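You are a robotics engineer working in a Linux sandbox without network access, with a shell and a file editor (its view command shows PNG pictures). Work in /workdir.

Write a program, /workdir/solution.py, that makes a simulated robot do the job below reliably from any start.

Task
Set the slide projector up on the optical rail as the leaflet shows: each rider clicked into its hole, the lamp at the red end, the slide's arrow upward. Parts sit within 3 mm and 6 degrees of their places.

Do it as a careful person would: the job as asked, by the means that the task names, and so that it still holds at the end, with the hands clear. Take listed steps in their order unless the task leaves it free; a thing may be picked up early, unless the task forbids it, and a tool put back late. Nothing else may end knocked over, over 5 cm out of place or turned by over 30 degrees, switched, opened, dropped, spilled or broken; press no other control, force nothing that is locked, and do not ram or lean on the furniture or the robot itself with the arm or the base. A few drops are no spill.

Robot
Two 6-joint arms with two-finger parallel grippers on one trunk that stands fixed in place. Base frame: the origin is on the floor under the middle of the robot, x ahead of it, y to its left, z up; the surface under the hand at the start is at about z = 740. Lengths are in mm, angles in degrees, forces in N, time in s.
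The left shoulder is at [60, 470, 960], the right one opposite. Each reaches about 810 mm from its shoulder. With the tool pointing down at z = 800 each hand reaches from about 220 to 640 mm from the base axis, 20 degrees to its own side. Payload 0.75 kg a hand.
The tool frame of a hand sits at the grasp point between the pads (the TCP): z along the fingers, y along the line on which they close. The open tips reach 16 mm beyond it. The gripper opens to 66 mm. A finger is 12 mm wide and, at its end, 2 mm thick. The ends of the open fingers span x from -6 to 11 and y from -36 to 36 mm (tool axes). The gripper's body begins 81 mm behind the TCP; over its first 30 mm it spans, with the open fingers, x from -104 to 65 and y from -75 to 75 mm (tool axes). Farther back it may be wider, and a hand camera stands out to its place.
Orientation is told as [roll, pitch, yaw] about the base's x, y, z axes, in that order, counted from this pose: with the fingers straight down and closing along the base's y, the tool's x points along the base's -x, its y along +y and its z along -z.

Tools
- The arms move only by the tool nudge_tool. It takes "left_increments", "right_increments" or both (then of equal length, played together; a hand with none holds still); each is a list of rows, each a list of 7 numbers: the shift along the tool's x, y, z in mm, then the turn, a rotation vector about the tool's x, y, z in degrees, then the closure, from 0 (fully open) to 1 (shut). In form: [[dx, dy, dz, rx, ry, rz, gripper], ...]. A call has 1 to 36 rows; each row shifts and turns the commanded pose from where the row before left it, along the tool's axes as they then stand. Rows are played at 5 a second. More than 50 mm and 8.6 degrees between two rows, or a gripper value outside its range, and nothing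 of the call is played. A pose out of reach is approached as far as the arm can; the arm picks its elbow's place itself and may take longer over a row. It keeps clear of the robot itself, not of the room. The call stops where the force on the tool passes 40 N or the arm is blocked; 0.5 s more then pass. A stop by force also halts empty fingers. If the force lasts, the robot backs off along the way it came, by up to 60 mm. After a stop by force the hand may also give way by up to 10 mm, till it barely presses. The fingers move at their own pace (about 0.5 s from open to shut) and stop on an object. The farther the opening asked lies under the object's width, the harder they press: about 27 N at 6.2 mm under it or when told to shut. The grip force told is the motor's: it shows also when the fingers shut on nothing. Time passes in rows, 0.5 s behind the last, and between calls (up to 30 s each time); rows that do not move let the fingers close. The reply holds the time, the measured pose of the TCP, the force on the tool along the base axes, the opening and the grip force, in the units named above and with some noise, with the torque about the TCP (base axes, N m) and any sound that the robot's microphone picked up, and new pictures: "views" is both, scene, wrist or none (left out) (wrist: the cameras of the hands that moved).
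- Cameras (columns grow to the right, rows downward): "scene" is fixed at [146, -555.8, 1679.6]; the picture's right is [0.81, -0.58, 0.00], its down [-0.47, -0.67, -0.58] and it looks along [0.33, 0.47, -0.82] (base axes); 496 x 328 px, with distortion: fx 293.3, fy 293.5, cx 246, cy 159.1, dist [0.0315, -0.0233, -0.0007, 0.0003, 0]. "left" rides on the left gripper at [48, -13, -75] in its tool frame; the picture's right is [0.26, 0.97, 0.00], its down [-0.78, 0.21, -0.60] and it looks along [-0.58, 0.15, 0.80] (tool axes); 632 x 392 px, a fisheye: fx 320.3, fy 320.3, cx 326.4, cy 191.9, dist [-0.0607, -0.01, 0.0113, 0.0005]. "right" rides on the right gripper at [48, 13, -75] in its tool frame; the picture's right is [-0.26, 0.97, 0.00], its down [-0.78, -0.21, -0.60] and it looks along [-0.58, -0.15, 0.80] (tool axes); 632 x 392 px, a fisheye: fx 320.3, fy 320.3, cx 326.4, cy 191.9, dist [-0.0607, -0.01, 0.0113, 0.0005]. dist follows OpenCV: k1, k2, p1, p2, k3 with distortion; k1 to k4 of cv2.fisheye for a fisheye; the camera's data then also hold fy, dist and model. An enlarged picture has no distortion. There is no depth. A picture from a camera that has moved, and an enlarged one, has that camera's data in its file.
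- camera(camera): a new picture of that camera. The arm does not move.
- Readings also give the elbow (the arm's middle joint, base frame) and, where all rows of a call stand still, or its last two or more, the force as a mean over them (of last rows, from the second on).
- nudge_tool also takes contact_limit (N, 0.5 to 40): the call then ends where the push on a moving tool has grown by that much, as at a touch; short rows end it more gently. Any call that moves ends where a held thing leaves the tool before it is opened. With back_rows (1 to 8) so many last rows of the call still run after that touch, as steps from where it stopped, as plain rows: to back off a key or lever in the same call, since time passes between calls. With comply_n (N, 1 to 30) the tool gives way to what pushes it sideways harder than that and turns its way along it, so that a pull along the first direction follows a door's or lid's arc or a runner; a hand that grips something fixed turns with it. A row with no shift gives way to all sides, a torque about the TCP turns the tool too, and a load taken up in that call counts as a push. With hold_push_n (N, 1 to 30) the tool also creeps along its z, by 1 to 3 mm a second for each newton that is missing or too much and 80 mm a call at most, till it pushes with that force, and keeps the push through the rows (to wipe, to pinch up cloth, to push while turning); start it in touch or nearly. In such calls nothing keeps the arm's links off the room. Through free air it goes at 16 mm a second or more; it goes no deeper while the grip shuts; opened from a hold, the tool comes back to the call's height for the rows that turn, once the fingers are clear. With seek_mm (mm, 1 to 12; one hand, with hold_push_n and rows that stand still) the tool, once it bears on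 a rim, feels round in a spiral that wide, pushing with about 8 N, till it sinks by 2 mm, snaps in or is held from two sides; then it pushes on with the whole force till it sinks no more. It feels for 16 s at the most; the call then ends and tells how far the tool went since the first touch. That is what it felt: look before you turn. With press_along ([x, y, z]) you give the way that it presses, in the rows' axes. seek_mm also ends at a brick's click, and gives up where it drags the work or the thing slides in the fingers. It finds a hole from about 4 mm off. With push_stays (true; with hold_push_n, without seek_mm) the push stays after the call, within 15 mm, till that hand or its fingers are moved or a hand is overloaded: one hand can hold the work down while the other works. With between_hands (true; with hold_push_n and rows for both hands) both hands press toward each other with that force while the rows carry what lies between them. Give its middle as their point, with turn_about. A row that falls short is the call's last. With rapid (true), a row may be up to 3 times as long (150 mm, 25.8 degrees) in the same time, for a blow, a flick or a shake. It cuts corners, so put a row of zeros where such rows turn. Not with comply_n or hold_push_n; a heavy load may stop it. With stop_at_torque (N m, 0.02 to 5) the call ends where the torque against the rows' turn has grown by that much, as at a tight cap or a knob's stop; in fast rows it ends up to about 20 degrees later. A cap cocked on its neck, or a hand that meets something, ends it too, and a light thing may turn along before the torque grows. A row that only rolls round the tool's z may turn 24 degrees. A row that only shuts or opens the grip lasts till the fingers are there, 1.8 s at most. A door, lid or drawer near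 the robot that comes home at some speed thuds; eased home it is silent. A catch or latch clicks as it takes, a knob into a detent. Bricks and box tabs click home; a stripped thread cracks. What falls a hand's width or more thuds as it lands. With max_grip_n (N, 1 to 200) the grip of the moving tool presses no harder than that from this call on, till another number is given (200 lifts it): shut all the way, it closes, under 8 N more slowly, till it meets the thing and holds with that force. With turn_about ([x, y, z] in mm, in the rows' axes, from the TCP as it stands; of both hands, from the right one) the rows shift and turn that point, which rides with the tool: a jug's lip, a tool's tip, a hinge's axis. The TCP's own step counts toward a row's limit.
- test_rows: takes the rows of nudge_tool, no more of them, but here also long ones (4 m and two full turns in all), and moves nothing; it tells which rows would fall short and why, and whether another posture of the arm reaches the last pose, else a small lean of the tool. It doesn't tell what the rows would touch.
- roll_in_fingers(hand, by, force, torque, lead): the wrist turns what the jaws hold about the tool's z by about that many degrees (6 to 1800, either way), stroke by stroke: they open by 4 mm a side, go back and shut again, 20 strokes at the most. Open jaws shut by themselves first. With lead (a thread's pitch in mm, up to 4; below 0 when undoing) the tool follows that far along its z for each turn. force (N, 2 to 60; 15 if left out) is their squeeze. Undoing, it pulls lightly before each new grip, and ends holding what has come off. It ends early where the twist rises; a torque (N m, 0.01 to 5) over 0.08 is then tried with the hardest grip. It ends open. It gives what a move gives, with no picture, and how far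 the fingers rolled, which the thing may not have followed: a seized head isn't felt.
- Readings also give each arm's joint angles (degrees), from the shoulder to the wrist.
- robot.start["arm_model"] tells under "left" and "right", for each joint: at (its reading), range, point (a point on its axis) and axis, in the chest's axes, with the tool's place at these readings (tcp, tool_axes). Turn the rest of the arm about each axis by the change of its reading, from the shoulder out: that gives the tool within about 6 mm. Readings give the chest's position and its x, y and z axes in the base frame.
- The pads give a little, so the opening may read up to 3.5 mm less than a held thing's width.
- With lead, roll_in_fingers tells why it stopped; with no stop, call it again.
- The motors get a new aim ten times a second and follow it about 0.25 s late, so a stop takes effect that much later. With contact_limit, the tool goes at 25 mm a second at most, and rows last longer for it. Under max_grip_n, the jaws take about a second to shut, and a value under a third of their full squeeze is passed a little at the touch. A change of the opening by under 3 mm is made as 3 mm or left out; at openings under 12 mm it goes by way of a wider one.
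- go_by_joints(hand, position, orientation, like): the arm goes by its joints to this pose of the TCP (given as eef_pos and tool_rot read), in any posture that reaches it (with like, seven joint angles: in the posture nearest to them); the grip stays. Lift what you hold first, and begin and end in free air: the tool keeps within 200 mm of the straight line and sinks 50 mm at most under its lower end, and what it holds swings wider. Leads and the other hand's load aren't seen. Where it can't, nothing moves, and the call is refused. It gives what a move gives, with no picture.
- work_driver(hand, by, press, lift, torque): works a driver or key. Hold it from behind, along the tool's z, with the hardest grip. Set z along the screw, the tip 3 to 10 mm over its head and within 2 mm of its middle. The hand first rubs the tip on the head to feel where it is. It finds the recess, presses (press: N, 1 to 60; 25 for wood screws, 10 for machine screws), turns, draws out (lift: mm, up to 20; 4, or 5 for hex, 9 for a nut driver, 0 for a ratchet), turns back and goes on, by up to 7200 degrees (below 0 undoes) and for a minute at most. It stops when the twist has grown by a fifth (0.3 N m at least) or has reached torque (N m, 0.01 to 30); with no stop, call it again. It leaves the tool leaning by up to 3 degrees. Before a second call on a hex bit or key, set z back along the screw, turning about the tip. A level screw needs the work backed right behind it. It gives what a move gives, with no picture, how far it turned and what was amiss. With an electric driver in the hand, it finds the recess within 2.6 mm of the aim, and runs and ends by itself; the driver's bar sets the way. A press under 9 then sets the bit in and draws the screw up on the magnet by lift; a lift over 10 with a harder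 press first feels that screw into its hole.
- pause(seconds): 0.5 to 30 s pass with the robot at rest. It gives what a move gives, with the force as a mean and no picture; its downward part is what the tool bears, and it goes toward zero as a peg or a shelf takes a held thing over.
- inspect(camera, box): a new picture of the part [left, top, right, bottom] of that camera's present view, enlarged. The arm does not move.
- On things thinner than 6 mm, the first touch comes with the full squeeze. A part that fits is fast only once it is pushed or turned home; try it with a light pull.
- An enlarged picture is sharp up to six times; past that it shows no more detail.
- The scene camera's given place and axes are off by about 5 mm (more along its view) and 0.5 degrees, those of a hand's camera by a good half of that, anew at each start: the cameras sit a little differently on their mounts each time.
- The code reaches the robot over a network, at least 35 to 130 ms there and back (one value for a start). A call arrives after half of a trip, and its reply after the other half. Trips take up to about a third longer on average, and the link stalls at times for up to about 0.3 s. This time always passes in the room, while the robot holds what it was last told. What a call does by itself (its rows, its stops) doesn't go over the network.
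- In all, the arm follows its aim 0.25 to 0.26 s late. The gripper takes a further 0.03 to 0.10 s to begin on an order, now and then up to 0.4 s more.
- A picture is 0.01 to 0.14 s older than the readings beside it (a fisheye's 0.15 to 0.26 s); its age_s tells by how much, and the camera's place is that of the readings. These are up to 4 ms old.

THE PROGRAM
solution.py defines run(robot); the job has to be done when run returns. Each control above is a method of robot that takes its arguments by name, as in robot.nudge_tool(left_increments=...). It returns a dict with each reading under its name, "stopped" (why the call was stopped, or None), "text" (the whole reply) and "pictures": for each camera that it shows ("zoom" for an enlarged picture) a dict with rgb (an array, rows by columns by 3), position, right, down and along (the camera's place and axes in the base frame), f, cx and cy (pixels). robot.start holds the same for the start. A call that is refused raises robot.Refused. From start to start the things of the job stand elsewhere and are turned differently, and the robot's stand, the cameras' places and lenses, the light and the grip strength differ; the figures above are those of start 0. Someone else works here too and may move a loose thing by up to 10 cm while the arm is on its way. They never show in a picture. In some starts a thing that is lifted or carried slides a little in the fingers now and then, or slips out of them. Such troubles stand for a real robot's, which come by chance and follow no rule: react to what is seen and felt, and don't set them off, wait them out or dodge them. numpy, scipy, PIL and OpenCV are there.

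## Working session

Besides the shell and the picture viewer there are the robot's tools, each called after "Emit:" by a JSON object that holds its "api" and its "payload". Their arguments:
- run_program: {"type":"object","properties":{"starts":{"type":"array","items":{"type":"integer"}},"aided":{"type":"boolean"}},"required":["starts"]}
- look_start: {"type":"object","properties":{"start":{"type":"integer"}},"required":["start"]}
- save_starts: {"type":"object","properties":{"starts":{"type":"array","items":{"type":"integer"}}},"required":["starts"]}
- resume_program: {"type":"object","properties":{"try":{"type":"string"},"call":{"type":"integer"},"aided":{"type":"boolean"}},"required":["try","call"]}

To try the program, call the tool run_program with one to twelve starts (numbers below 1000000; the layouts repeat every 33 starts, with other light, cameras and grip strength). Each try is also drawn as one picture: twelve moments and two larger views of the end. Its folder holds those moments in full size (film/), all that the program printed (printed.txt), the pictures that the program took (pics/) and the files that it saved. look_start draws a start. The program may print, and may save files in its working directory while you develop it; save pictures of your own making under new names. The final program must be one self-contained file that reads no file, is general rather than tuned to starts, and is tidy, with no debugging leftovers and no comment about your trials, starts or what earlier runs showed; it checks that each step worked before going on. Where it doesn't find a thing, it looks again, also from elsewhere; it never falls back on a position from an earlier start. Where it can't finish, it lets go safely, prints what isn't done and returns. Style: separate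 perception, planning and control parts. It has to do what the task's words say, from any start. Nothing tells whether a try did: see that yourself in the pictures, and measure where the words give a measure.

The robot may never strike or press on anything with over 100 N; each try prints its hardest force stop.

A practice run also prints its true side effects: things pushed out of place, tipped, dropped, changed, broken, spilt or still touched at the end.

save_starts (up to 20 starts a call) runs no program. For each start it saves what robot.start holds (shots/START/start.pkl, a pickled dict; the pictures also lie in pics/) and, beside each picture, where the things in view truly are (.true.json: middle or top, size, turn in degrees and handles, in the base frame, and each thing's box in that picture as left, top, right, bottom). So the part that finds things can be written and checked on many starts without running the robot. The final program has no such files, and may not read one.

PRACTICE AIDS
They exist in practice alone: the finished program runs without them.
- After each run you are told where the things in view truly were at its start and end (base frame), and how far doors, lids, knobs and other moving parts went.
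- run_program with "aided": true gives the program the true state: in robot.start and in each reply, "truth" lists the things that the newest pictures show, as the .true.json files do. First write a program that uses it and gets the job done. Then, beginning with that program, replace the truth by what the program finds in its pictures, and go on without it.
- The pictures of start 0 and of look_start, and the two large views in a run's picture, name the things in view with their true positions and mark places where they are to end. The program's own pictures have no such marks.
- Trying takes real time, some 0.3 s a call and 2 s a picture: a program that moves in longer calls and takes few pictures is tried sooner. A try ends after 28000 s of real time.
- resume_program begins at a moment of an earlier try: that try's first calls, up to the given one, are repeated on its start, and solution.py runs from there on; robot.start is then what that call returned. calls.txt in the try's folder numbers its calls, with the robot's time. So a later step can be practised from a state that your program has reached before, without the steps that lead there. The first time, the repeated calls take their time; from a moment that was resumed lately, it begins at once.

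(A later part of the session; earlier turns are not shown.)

```bash
cd /workdir; ls; ls src dev runs; wc -l src/*.py
```

```text
build.sh
dev
pics
runs
shots
solution.py
src
start0
tmp
dev:
__pycache__
base.py
lsq.py
mont.py
sol.py
t1.py
t2.py
t3.py
t4.py
t5.py
t6.py
t7.py
t8.py
t9.py
viz.py

runs:
002_start0
004_start0
005_start0
006_start0
007_start3
008_start3
009_start5

src:
00_head.py
05_kin.py
10_shape.py
15_gripper.py
20_picture.py
60_arm.py
   93 src/00_head.py
   57 src/05_kin.py
   93 src/10_shape.py
   19 src/15_gripper.py
  200 src/20_picture.py
  111 src/60_arm.py
  573 total
```

```bash
cd /workdir; cat src/00_head.py src/05_kin.py src/10_shape.py src/15_gripper.py
```

```text
"""Builds the slide projector on the optical rail with two soft arms."""
import itertools
from functools import cached_property

import cv2
import numpy as np
from scipy.spatial.transform import Rotation

# =============================================================================
# Geometry (mm and degrees; a pose is a 4 x 4 matrix)
# =============================================================================

EX, EY, EZ = np.eye(3)
DOWN = np.diag([-1.0, 1.0, -1.0])


def turn(vector):
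    """Rotation matrix of a rotation vector."""
    return cv2.Rodrigues(np.radians(np.asarray(vector, float)))[0]


def turn_of(matrix):
    """Rotation vector of a rotation matrix or a pose."""
    return Rotation.from_matrix(matrix[:3, :3]).as_rotvec(degrees=True)


def pose(rotation=None, position=(0, 0, 0)):
    result = np.eye(4)
    if rotation is not None:
        result[:3, :3] = rotation
    result[:3, 3] = position
    return result


def shift(x=0.0, y=0.0, z=0.0):
    return pose(None, (x, y, z))


def spin(x=0.0, y=0.0, z=0.0):
    return pose(turn((x, y, z)))


def inverse(frame):
    return pose(frame[:3, :3].T, -frame[:3, :3].T @ frame[:3, 3])


def apply(frame, points):
    return np.asarray(points, float) @ frame[:3, :3].T + frame[:3, 3]


def step_pose(step):
    """Pose of a step: three shifts, then a rotation vector."""
    return pose(turn(step[3:]), step[:3])


def step_between(start, end):
    """The step, in the axes of start, that leads to end."""
    relative = inverse(start) @ end
    return np.r_[relative[:3, 3], turn_of(relative)]


def blend(start, end, share):
    return start @ step_pose(share * step_between(start, end))


def length(vectors):
    return np.linalg.norm(vectors, axis=-1)


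def unit(vectors):
    vectors = np.asarray(vectors, float)
    return vectors / np.maximum(length(vectors), 1e-9)[..., None]


def dot(a, b):
    return (a * b).sum(-1)


def angle_between(a, b):
    return np.degrees(np.arccos(np.clip(dot(unit(a), unit(b)), -1, 1)))


def heading(vector):
    return np.degrees(np.arctan2(vector[1], vector[0]))


def wrap(angle):
    return (angle + 180) % 360 - 180


def swing(a, b):
    """The smallest rotation that takes direction a to direction b."""
    return turn(unit(np.cross(a, b)) * angle_between(a, b))
class Kinematics:
    """One arm's links. All methods take single poses or stacks of them."""

    LIMITS = np.array([[-170, -100, 15, -165, 14, -168], [170, 68, 174, 165, 120, 168]], float)

    def __init__(self, model, chest):
        points = np.array(model["point"]) + chest
        self.shoulder = points[1]
        self.sense = np.sign(model["axis"][0][2])
        self.upper = length(points[3] - points[1])
        self.fore = length(points[5] - points[3])
        self.hand = length(np.add(model["tcp"], chest) - points[5])
        outward = turn(EZ * self.sense * model["at"][0])[:, 0]
        upper = points[3] - points[1]
        self.crank = heading((upper[2], upper @ outward)) - model["at"][1]

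    @staticmethod
    def _turns(axes, *angles):
        angles = np.stack(angles, -1)
        matrices = Rotation.from_euler(axes, angles.reshape(-1, len(axes)), degrees=True).as_matrix()
        return matrices.reshape(*angles.shape[:-1], 3, 3)

    def forward(self, joints):
        q = np.moveaxis(np.asarray(joints, float), -1, 0)
        upper = self._turns("ZY", self.sense * q[0], q[1] + self.crank)
        fore = self._turns("ZY", self.sense * q[0], q[1] + q[2])
        frame = np.tile(np.eye(4), (*q.shape[1:], 1, 1))
        frame[..., :3, :3] = fore @ self._turns("ZYZ", self.sense * q[3], q[4], self.sense * q[5])
        frame[..., :3, 3] = (self.shoulder + self.upper * upper[..., 2] + self.fore * fore[..., 2]
                             + self.hand * frame[..., :3, 2])
        return frame

    def wrist(self, frame):
        """The wrist's place, counted from the shoulder."""
        return frame[..., :3, 3] - self.hand * frame[..., :3, 2] - self.shoulder

    def solve(self, frame):
        """Joint angles with the elbow up and the wrist bent down; stretched out if the pose is too far."""
        wrist = self.wrist(frame)
        a, b, c = self.upper, self.fore, length(wrist)
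        swivel = np.degrees(np.arctan2(wrist[..., 1], wrist[..., 0]))
        rise, bend = np.degrees(np.arccos(np.clip(
            [(a * a + c * c - b * b) / (2 * a * c), (c * c - a * a - b * b) / (2 * a * b)], -1, 1)))
        lean = angle_between(wrist, EZ) - rise
        rest = np.swapaxes(self._turns("ZY", swivel, lean + bend), -1, -2) @ frame[..., :3, :3]
        twist, nod, roll = np.degrees([np.arctan2(rest[..., 1, 2], rest[..., 0, 2]),
                                       np.arccos(np.clip(rest[..., 2, 2], -1, 1)),
                                       np.arctan2(rest[..., 2, 1], -rest[..., 2, 0])])
        return np.stack([self.sense * swivel, lean - self.crank, bend + self.crank,
                         self.sense * twist, nod, self.sense * roll], -1)

    def strain(self, frame):
        """0 for a comfortable pose, growing near the arm's limits, infinite beyond them."""
        q = self.solve(frame)
        cost = (np.maximum(0, (55 - q[..., 2]) / 22) ** 2 + np.maximum(0, (32 - q[..., 4]) / 14) ** 2
                + np.maximum(0, (abs(q[..., 3]) - 90) / 60) ** 2 + np.maximum(0, (abs(q[..., 5]) - 150) / 15) ** 2)
        return np.where(((q >= self.LIMITS[0]) & (q <= self.LIMITS[1])).all(-1), cost, np.inf)
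# =============================================================================
# Shapes: the kit's parts as boxes, with sample points on their edges
# =============================================================================

class Shape:
    """A rigid body made of boxes (x0, x1, y0, y1, z0, z1, bevel, colour).

    Edge samples are rows of: point, tangent, the normals of the two faces that
    meet there, the bevel and the length of edge that the sample stands for.
    """

    def __init__(self, boxes, marks=(), spacing=4.0):
        self.low = np.array([box[0:6:2] for box in boxes], float).reshape(-1, 3)
        self.high = np.array([box[1:6:2] for box in boxes], float).reshape(-1, 3)
        self.colours = [box[7] for box in boxes]
        rows = [row for index, box in enumerate(boxes) for row in self._box_edges(index, box[6], spacing)]
        self.edges = np.array(rows + [row for mark in marks for row in mark], float)

    def _colour_at(self, point):
        inside = np.flatnonzero(((point > self.low) & (point < self.high)).all(1))
        return self.colours[inside[0]] if len(inside) else None

    def _box_edges(self, index, bevel, spacing):
        middle, half = (self.low[index] + self.high[index]) / 2, (self.high[index] - self.low[index]) / 2
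        for axis, sign1, sign2 in itertools.product(range(3), (-1, 1), (-1, 1)):
            along, normal1, normal2 = np.roll(np.eye(3), -axis, 0) * [[1], [sign1], [sign2]]
            span = 2 * (half[axis] - bevel) - 1.5
            if span < 1:
                continue
            count = max(1, round(span / spacing))
            for offset in (np.arange(count) + 0.5) * span / count - span / 2:
                point = middle + half * (normal1 + normal2) + offset * along
                beside = [self._colour_at(point + 0.1 * way)
                          for way in (normal1 - normal2, normal2 - normal1, normal1 + normal2)]
                if not any(beside):
                    yield [*point, *along, *normal1, *normal2, bevel, span / count]
                elif self.colours[index] not in beside and not (beside[0] and beside[1]):
                    free = normal2 if beside[0] else normal1
                    yield [*point, *along, *free, *free, 0, span / count]

    @cached_property
    def corners(self):
        picks = np.array(list(itertools.product((0, 1), repeat=3)))
        return self.low[:, None] + picks * (self.high - self.low)[:, None]

    @cached_property
    def middle(self):
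        return (self.low.min(0) + self.high.max(0)) / 2

    @cached_property
    def radius(self):
        return length(self.corners - self.middle).max()

    def hides(self, eye, points):
        """Which points lie behind a box, seen from the eye (all in the shape's frame)."""
        rays = (points - eye)[:, None] + 1e-9
        near, far = (self.low - eye) / rays, (self.high - eye) / rays
        enter, leave = np.minimum(near, far).max(2), np.maximum(near, far).min(2)
        return ((enter < leave) & (enter < 1) & (leave > 0)).any(1)

    def distance(self, points):
        """Distance of points from the shape; negative inside."""
        beyond = np.maximum(self.low - points[:, None], points[:, None] - self.high)
        return (length(np.maximum(beyond, 0)) + np.minimum(beyond.max(2), 0)).min(1)

    def outline(self, eye):
        """Points, tangents and lengths of the edge samples that show from the eye."""
        point, along, normal1, normal2 = (self.edges[:, i:i + 3] for i in (0, 3, 6, 9))
        bevel = self.edges[:, 12:13]
        sight = unit(eye - point)
        facing = np.sort([dot(sight, normal1), dot(sight, normal2)], axis=0)
        shows = (facing[1] > 0.03) & ((facing[0] < 0.03) | (facing[0] > 0.1))
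        shows[shows] = ~self.hides(eye, (point + 0.15 * (normal1 + normal2) + 0.5 * sight)[shows])
        rim = unit(np.cross(along, sight))
        rim *= np.sign(dot(rim, normal1 + normal2))[:, None]
        outward = np.where(facing[0, :, None] < 0.03, rim, unit(normal1 + normal2))
        point = point + bevel * (outward - normal1 - normal2)
        return point[shows], along[shows], self.edges[shows, 13]


def ring(centre, normal, radius, count=12):
    """Edge samples on a circle that is drawn on a face."""
    normal = np.asarray(normal, float)
    spokes = [turn(normal * 360 * i / count) @ np.roll(normal, 1) for i in range(count)]
    return [[*(centre + radius * spoke), *np.cross(normal, spoke), *normal, *normal, 0, 3 * radius / count]
            for spoke in spokes]


def line(start, end, normal, count):
    """Edge samples on a straight line that is drawn on a face."""
    run = np.subtract(end, start)
    return [[*(start + run * (i + 0.5) / count), *unit(run), *normal, *normal, 0, 0.8 * length(run) / count]
            for i in range(count)]
# The gripper. A finger's corners are (x, distance outward from its pad, z) in the tool frame.
FULL_OPENING = 66.0
FINGER_HULLS = (
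    np.array([(8.1, 0, 16), (-1.5, 0, 16), (8.1, 2.4, 16), (-1.5, 2.4, 16),
              (18.9, 5, -36), (18.9, 23.6, -36), (-28.5, 7.3, -60), (-28.5, 30, -60)]),
    np.array([(x, y, z) for x, z in ((19, -36), (25, -44), (26, -53), (20, -70), (-30, -70)) for y in (6, 31)]),
)


def finger_points(points, side, opening):
    return (np.asarray(points, float) + [0, opening / 2, 0]) * [1, side, 1]


def finger_outline(opening):
    """The straight edges of both fingers that a hand camera sees against the background."""
    edges = [((6, 0, 16), (0, 0, 16), 8), ((-3, 0.35, 11.8), (-25, 6.35, -50), 15),
             ((8.5, 3.25, 14), (16.65, 19.1, -25), 11)]
    return Shape([], [line(*finger_points([start, end], side, opening), -EZ, count)
                      for start, end, count in edges for side in (-1, 1)])
```

```bash
cd /workdir; cat src/20_picture.py src/60_arm.py; cat solution.py
```

```text
# =============================================================================
# Perception: pictures, and shapes fitted to their edges
# =============================================================================

class Picture:
    """A camera picture. All poses that go with it are told in the camera's frame."""

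    DIRECTIONS = 12

    def __init__(self, data):
        self.rgb = np.asarray(data["rgb"])
        self.size = np.array(self.rgb.shape[1::-1])
        self.focal = float(data["f"])
        self.centre = np.array([data["cx"], data["cy"]], float)
        self.fisheye = np.asarray(data["dist"], float) if data.get("model") == "fisheye" else None
        self.usable = np.zeros(self.rgb.shape[:2], np.uint8)
        self.usable[3:-3, 3:-3] = 1
        if self.fisheye is not None:
            rows, columns = np.indices(self.usable.shape)
            self.usable[np.hypot(columns - self.centre[0], rows - self.centre[1]) > 0.97 * self.focal] = 0

    def _bend(self, angle):
        return angle * np.polyval([*self.fisheye[::-1], 1], angle ** 2)

    def project(self, points):
        points = np.asarray(points, float)
        if self.fisheye is None:
            scale = 1 / np.maximum(points[..., 2], 1.0)
        else:
            aside = np.maximum(length(points[..., :2]), 1e-9)
            scale = self._bend(np.minimum(np.arctan2(aside, points[..., 2]), 1.6)) / aside
        return self.centre + self.focal * points[..., :2] * scale[..., None]

    def rays(self, pixels):
        flat = (np.asarray(pixels, float) - self.centre) / self.focal
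        aside = np.maximum(length(flat), 1e-9)[..., None]
        angle = np.arctan(aside)
        if self.fisheye is not None:
            for _ in range(8):
                angle = angle + aside - self._bend(angle)
        return np.concatenate([flat / aside * np.sin(angle), np.cos(angle)], -1)

    def sees(self, pixels):
        spots = np.clip(np.rint(pixels), 0, self.size - 1).astype(int)
        return self.usable[spots[..., 1], spots[..., 0]] > 0

    def cover(self, points, margin):
        """Takes the convex outline of these points out of the usable area."""
        hull = cv2.convexHull(np.clip(self.project(points), -2e4, 2e4).astype(np.int32))
        cv2.fillConvexPoly(self.usable, hull, 0)
        cv2.polylines(self.usable, [hull], True, 0, max(1, round(2 * np.radians(margin) * self.focal)))

    @cached_property
    def tones(self):
        """Log brightness and two colour contrasts, in which edges are measured."""
        mix = np.array([[0.3, 0.5, 0.2], [1.2, -1.2, 0], [0.5, 0.5, -1.0]], np.float32)
        return cv2.GaussianBlur(np.log(self.rgb.astype(np.float32) + 25) @ mix.T, (0, 0), 0.7)

    @cached_property
    def edge_maps(self):
        """For each edge direction, how near each pixel lies to such an edge (half size)."""
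        smooth = cv2.GaussianBlur(self.tones, (0, 0), 0.8 if self.fisheye is not None else 1.3)
        gx, gy = (cv2.Sobel(smooth, cv2.CV_32F, *order) / 8 for order in ((1, 0), (0, 1)))
        xx, yy, xy = dot(gx, gx), dot(gy, gy), dot(gx, gy)
        strength, angle = np.sqrt(np.hypot(xx - yy, 2 * xy)), np.arctan2(2 * xy, xx - yy) / 2
        rows, columns = np.indices(angle.shape, np.float32)
        across = [cv2.remap(strength, columns + k * np.cos(angle), rows + k * np.sin(angle), cv2.INTER_LINEAR)
                  for k in (-1, 1, -4, 4)]
        ridge = np.maximum(strength - np.minimum(*across[2:]) - np.median(strength), 0)
        ridge = ridge / (ridge + 0.008) * (strength >= np.maximum(*across[:2])) * self.usable
        maps = []
        for index in range(self.DIRECTIONS):
            aligned = ridge * np.clip(2 * np.cos(angle - np.float32(np.pi * index / self.DIRECTIONS)) ** 24, 0, 1)
            thick = cv2.dilate(aligned, np.ones((3, 3), np.uint8))
            maps.append(cv2.GaussianBlur(thick, (0, 0), 1.3)[::2, ::2])
        return np.array(maps)

    def crossings(self, pixels, normals, spans, reach):
        """Offsets and weights of the edges that cross each sample's normal."""
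        offsets = np.arange(-reach - 5, reach + 6, dtype=float)
        tangents = normals[:, ::-1] * [-1, 1] * np.clip(spans, 2, 24)[:, None]
        grid = (pixels[:, None, None] + offsets[:, None] * normals[:, None, None]
                + np.linspace(-0.45, 0.45, 7)[:, None, None] * tangents[:, None, None]).astype(np.float32)
        profile = cv2.remap(self.tones, grid.reshape(len(pixels), -1, 2), None, cv2.INTER_LINEAR,
                            borderMode=cv2.BORDER_REPLICATE).reshape(*grid.shape[:3], 3).mean(1)
        slope = (profile[:, 5:-3] - profile[:, 3:-5]) / 2 - (profile[:, 8:] - profile[:, :-8]) / 16
        strength = length(slope) * (dot(slope, profile[:, 5:-3] - profile[:, 3:-5]) > 0)
        strength = np.minimum(strength, length(profile[:, 5:-3] - profile[:, 3:-5]) / 2)
        before, here, after = strength[:, :-2], strength[:, 1:-1], strength[:, 2:]
        places = offsets[5:-5] + 0.5 * (after - before) / np.maximum(2 * here - before - after, 1e-6)
        peaks = np.maximum(here - 1.5 * np.median(here), 0) * ((here > before) & (here >= after))
        peaks *= self.sees(grid[:, 3, 5:-5])
        best = np.argsort(-peaks, axis=1)[:, :4]
        peaks = np.take_along_axis(peaks, best, 1)
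        weights = peaks / (peaks + 0.006) * np.sqrt(peaks / (peaks[:, :1] + 1e-9))
        return np.clip(np.take_along_axis(places, best, 1), -99, 99), weights


class Fit:
    """A shape's fitted pose, the share of its edges that were found there, and how sure the pose is."""

    def __init__(self, frame, support=0.0, count=0, information=None):
        self.frame, self.support, self.count = frame, support, count
        self.information = np.zeros((6, 6)) if information is None else information


def visible_edges(picture, shape, frame, others=()):
    """Points (shape's frame), pixels, normals and pixel lengths of the edge samples in view."""
    points, tangents, spans = shape.outline(inverse(frame)[:3, 3])
    seen = apply(frame, points)
    pixels = picture.project(seen)
    run = picture.project(seen + 0.1 * tangents @ frame[:3, :3].T) - pixels
    keep = picture.sees(pixels) & (length(run) * length(seen) > 0.02 * picture.focal)
    for other, other_frame in others:
        back = inverse(other_frame)
        keep[keep] = ~other.hides(back[:3, 3], apply(back, 0.985 * seen[keep]))
    return points[keep], pixels[keep], unit(run[keep])[:, ::-1] * [1, -1], (10 * length(run) * spans)[keep]


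def search_shape(picture, shape, frames, reach, others=(), keep=3):
    """Slides each pose over the picture by up to reach degrees; gives the best (score, pose) pairs."""
    span = int(np.radians(reach) * picture.focal / 2) + 1
    maps = np.pad(picture.edge_maps, ((0, 0), (span, span), (span, span)))
    windows = np.lib.stride_tricks.sliding_window_view(maps, (2 * span + 1,) * 2, (1, 2))
    found = []
    for frame in frames:
        points, pixels, normals, _ = visible_edges(picture, shape, frame, others)
        if len(points) < 10:
            continue
        spots = np.rint(pixels / 2).astype(int)
        directions = np.rint(np.arctan2(normals[:, 1], normals[:, 0]) / np.pi * picture.DIRECTIONS).astype(int)
        scores = windows[directions % picture.DIRECTIONS, spots[:, 1], spots[:, 0]].sum(0) / (len(points) + 10)
        for _ in range(min(keep, 1 + 4 // len(frames))):
            row, column = np.unravel_index(scores.argmax(), scores.shape)
            found.append((float(scores[row, column]), frame, pixels.mean(0), 2.0 * (np.array([column, row]) - span)))
            scores[max(row - 2, 0):row + 3, max(column - 2, 0):column + 3] = 0
    found.sort(key=lambda entry: -entry[0])
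    return [(score, pose(swing(*picture.rays([middle, middle + slide]))) @ frame)
            for score, frame, middle, slide in found[:keep]]


def fit_shape(pictures, shape, frame, spread, others=(), reach=3.0, expected=None):
    """Pulls a pose onto the pictures' edges, which lie up to reach mm away.

    spread tells how far the pose may lie from the expected one: six deviations
    or a covariance, for a step in the shape's axes.
    """
    expected = frame if expected is None else expected
    spread = np.asarray(spread, float)
    prior = np.linalg.inv(spread) if spread.ndim == 2 else np.diag(spread ** -2.0)
    result = Fit(frame)
    for width in (reach, reach / 2, reach / 4, 0.5, 0.0):
        tracks = []
        for picture in pictures:
            points, pixels, normals, spans = visible_edges(picture, shape, frame, others)
            if len(points) >= 4:
                blur = max(0.6 + picture.focal / 2500, 0.5 * width * picture.focal / length(apply(frame, points)).mean())
                places, weights = picture.crossings(pixels, normals, spans, int(2.2 * blur) + 3)
                tracks.append((picture, points, normals, dot(pixels, normals)[:, None] + places, weights, blur))
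        if not tracks:
            return result
        for _ in range(3):
            information, pull, support = np.zeros((6, 6)), np.zeros(6), []
            for picture, points, normals, places, weights, blur in tracks:
                probes = apply(frame, points[:, None] + 0.01 * np.vstack([np.zeros(3), np.eye(3)]))
                along = dot(picture.project(probes), normals[:, None])
                slope = (along[:, 1:] - along[:, :1]) / 0.01
                jacobian = np.hstack([slope, np.radians(np.cross(points, slope))])
                misses = places - along[:, :1]
                match = weights * np.exp(-0.5 * (misses / blur) ** 2)
                share = match / (match.sum(1, keepdims=True) + 0.2)
                information += (jacobian.T * share.sum(1)) @ jacobian / (2 * blur ** 2)
                pull += jacobian.T @ dot(share, misses) / (2 * blur ** 2)
                support.append(1.2 * share.sum(1))
            frame = frame @ step_pose(np.linalg.solve(information + prior,
                                                      pull + prior @ step_between(frame, expected)))
        support = np.concatenate(support)
        result = Fit(frame, support.mean(), len(support), information)
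    return result


def camera_pose(data):
    axes = np.array([data["right"], data["down"], data["along"]], float).T
    return pose(turn(turn_of(axes)), data["position"])


def find_camera_mount(picture, nominal, opening):
    """Where a hand camera truly sits in the tool frame, told by its view of the fingers."""
    fingers, tool = finger_outline(opening), inverse(nominal)
    tries = [shift(*unit(tool[:3, 3]) * depth) @ tool for depth in range(-9, 10, 3)]
    fits = [fit_shape([picture], fingers, pose(tool[:3, :3], frame[:3, 3]), [5, 5, 5, 0.3, 0.3, 0.3],
                      reach=2, expected=tool) for _, frame in search_shape(picture, fingers, tries, 6)]
    best = max(fits, key=lambda fit: fit.support)
    return inverse(best.frame) if best.support > 0.7 else None


def cover_fingers(picture, mount, opening):
    for hull, side in itertools.product(FINGER_HULLS, (-1, 1)):
        picture.cover(apply(inverse(mount), np.vstack([finger_points(hull, side, opening + give)
                                                       for give in (0, 1.5)])), 0.6)
# =============================================================================
# Control: moving the arms
# =============================================================================

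class Trouble(Exception):
    """A step did not work out."""


class Link:
    """The line to the robot. Keeps the latest readings."""

    def __init__(self, robot):
        self.robot = robot
        self.readings = robot.start

    def call(self, tool, **arguments):
        try:
            reply = getattr(self.robot, tool)(**arguments)
        except self.robot.Refused as refusal:
            raise Trouble(f"{tool} was refused: {refusal}") from refusal
        if "left_eef_pos" in reply:
            self.readings = reply
        return reply


class Arm:
    """One arm. Poses are true ones: the readings, corrected by the joints' calibrated offsets."""

    def __init__(self, link, name):
        self.link, self.name = link, name
        start = link.robot.start
        self.links = Kinematics(start["arm_model"][name], np.array(start["chest position"]))
        self.side = np.sign(self.links.shoulder[1])
        self.offsets = np.zeros(6)
        self.aim = self.links.solve(self.read_pose)
        self.closure = 0.0
        self.sag = np.zeros(6)
        self.slack = np.array([0.1, 0.55, 0.3, 0.2, 0.25, 0.25])
        self.last_way = np.zeros(6)

    def reading(self, key):
        return self.link.readings[f"{self.name}_{key}"]

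    @property
    def read_pose(self):
        rotation = Rotation.from_euler("xyz", self.reading("tool_rot"), degrees=True).as_matrix()
        return pose(rotation @ DOWN, self.reading("eef_pos"))

    @property
    def joints(self):
        return self.links.solve(self.read_pose)

    @property
    def pose(self):
        return self.links.forward(self.joints + self.offsets)

    @property
    def opening(self):
        return self.reading("grip_width")

    def joints_for(self, frame):
        return self.links.solve(frame) - self.offsets

    def rows_through(self, aims, pace):
        """Rows that take the aim through these joint angles, by at most pace mm a row."""
        rows = []
        for aim in aims:
            for count in itertools.count(max(1, int(np.ceil(abs(aim - self.aim).max() / 12)))):
                frames = self.links.forward(np.linspace(self.aim, aim, count + 1))
                steps = np.array([step_between(a, b) for a, b in zip(frames, frames[1:])])
                if length(steps[:, :3]).max() <= pace and length(steps[:, 3:]).max() <= min(8.4, 1 + pace / 4):
                    break
            rows += [[*step, self.closure] for step in steps.tolist()]
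            self.aim = np.array(aim)
        return rows

    def play(self, rows, rest=0, **options):
        rows = rows + [[0.0] * 6 + [self.closure]] * rest
        for first in range(0, len(rows), 36):
            reply = self.link.call("nudge_tool", **{f"{self.name}_increments": rows[first:first + 36]}, **options)
            if reply["stopped"]:
                self.forget_aim()
                break
        return reply

    def forget_aim(self):
        """For when the robot has changed the commanded pose by itself."""
        self.aim = self.joints
        self.sag, self.last_way = np.zeros(6), np.zeros(6)

    def travel(self, frames, pace=45.0, rest=0):
        """Moves through these poses, straight in joint space."""
        self.sag, self.last_way = np.zeros(6), np.zeros(6)
        reply = self.play(self.rows_through([self.joints_for(frame) for frame in frames], pace), rest)
        if reply["stopped"]:
            raise Trouble(f"the {self.name} arm was stopped: {reply['stopped']}")

    def inch(self, frame, pace=8.0, rest=1):
        """One short move, led by as much as each joint lags through its friction."""
        before, wanted = self.joints, self.joints_for(frame)
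        self.sag = np.clip(self.sag, self.aim - before - self.slack, self.aim - before + self.slack)
        way = np.sign(wanted - before) * (abs(wanted - before) > [0.03, 0.1, 0.1, 0.15, 0.12, 0.2])
        aim = np.where(way == 0, self.aim, wanted + self.sag + way * self.slack)
        reply = self.play(self.rows_through([aim], pace), rest)
        moved = (self.joints - before) * way > [0.04, 0.08, 0.12, 0.2, 0.15, 0.2]
        short = (wanted - self.joints) * way
        reversal = (way * self.last_way < 0) | ((way != 0) & ~moved)
        self.slack = np.clip(self.slack + 0.25 * np.clip(short, -0.4, 0.3) * reversal, 0.02, 1.2)
        self.sag = np.where(moved, self.aim - self.joints - way * self.slack, self.sag)
        self.last_way = np.where(moved, way, self.last_way)
        return reply
import sys; sys.path.insert(0,'/workdir/dev')
from sol import *
np.set_printoptions(precision=2,suppress=True,linewidth=170)
def run(robot):
    a=Arm(Link(robot),'right'); tip=[0,0,55.]
    def show(n,T): print(n,apply(a.pose,tip)-apply(T,tip),turn_of(a.pose@inverse(T)),'gap',a.aim-a.joints,'e',a.joints-a.joints_for(T))
    for T in (pose(turn([0,-25,0])@DOWN,[380,-20,900]),pose(turn([0,0,90])@turn([0,-20,0])@DOWN,[400,-100,860])):
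        a.travel([shift(z=25)@T]); show('travel',shift(z=25)@T)
        for z in (15,8,8,8,8,8,4,0):
            a.inch(shift(z=z)@T); show(z,shift(z=z)@T)
        for i in range(2): a.play([],2); show('still',T)
        print(a.slack)
```

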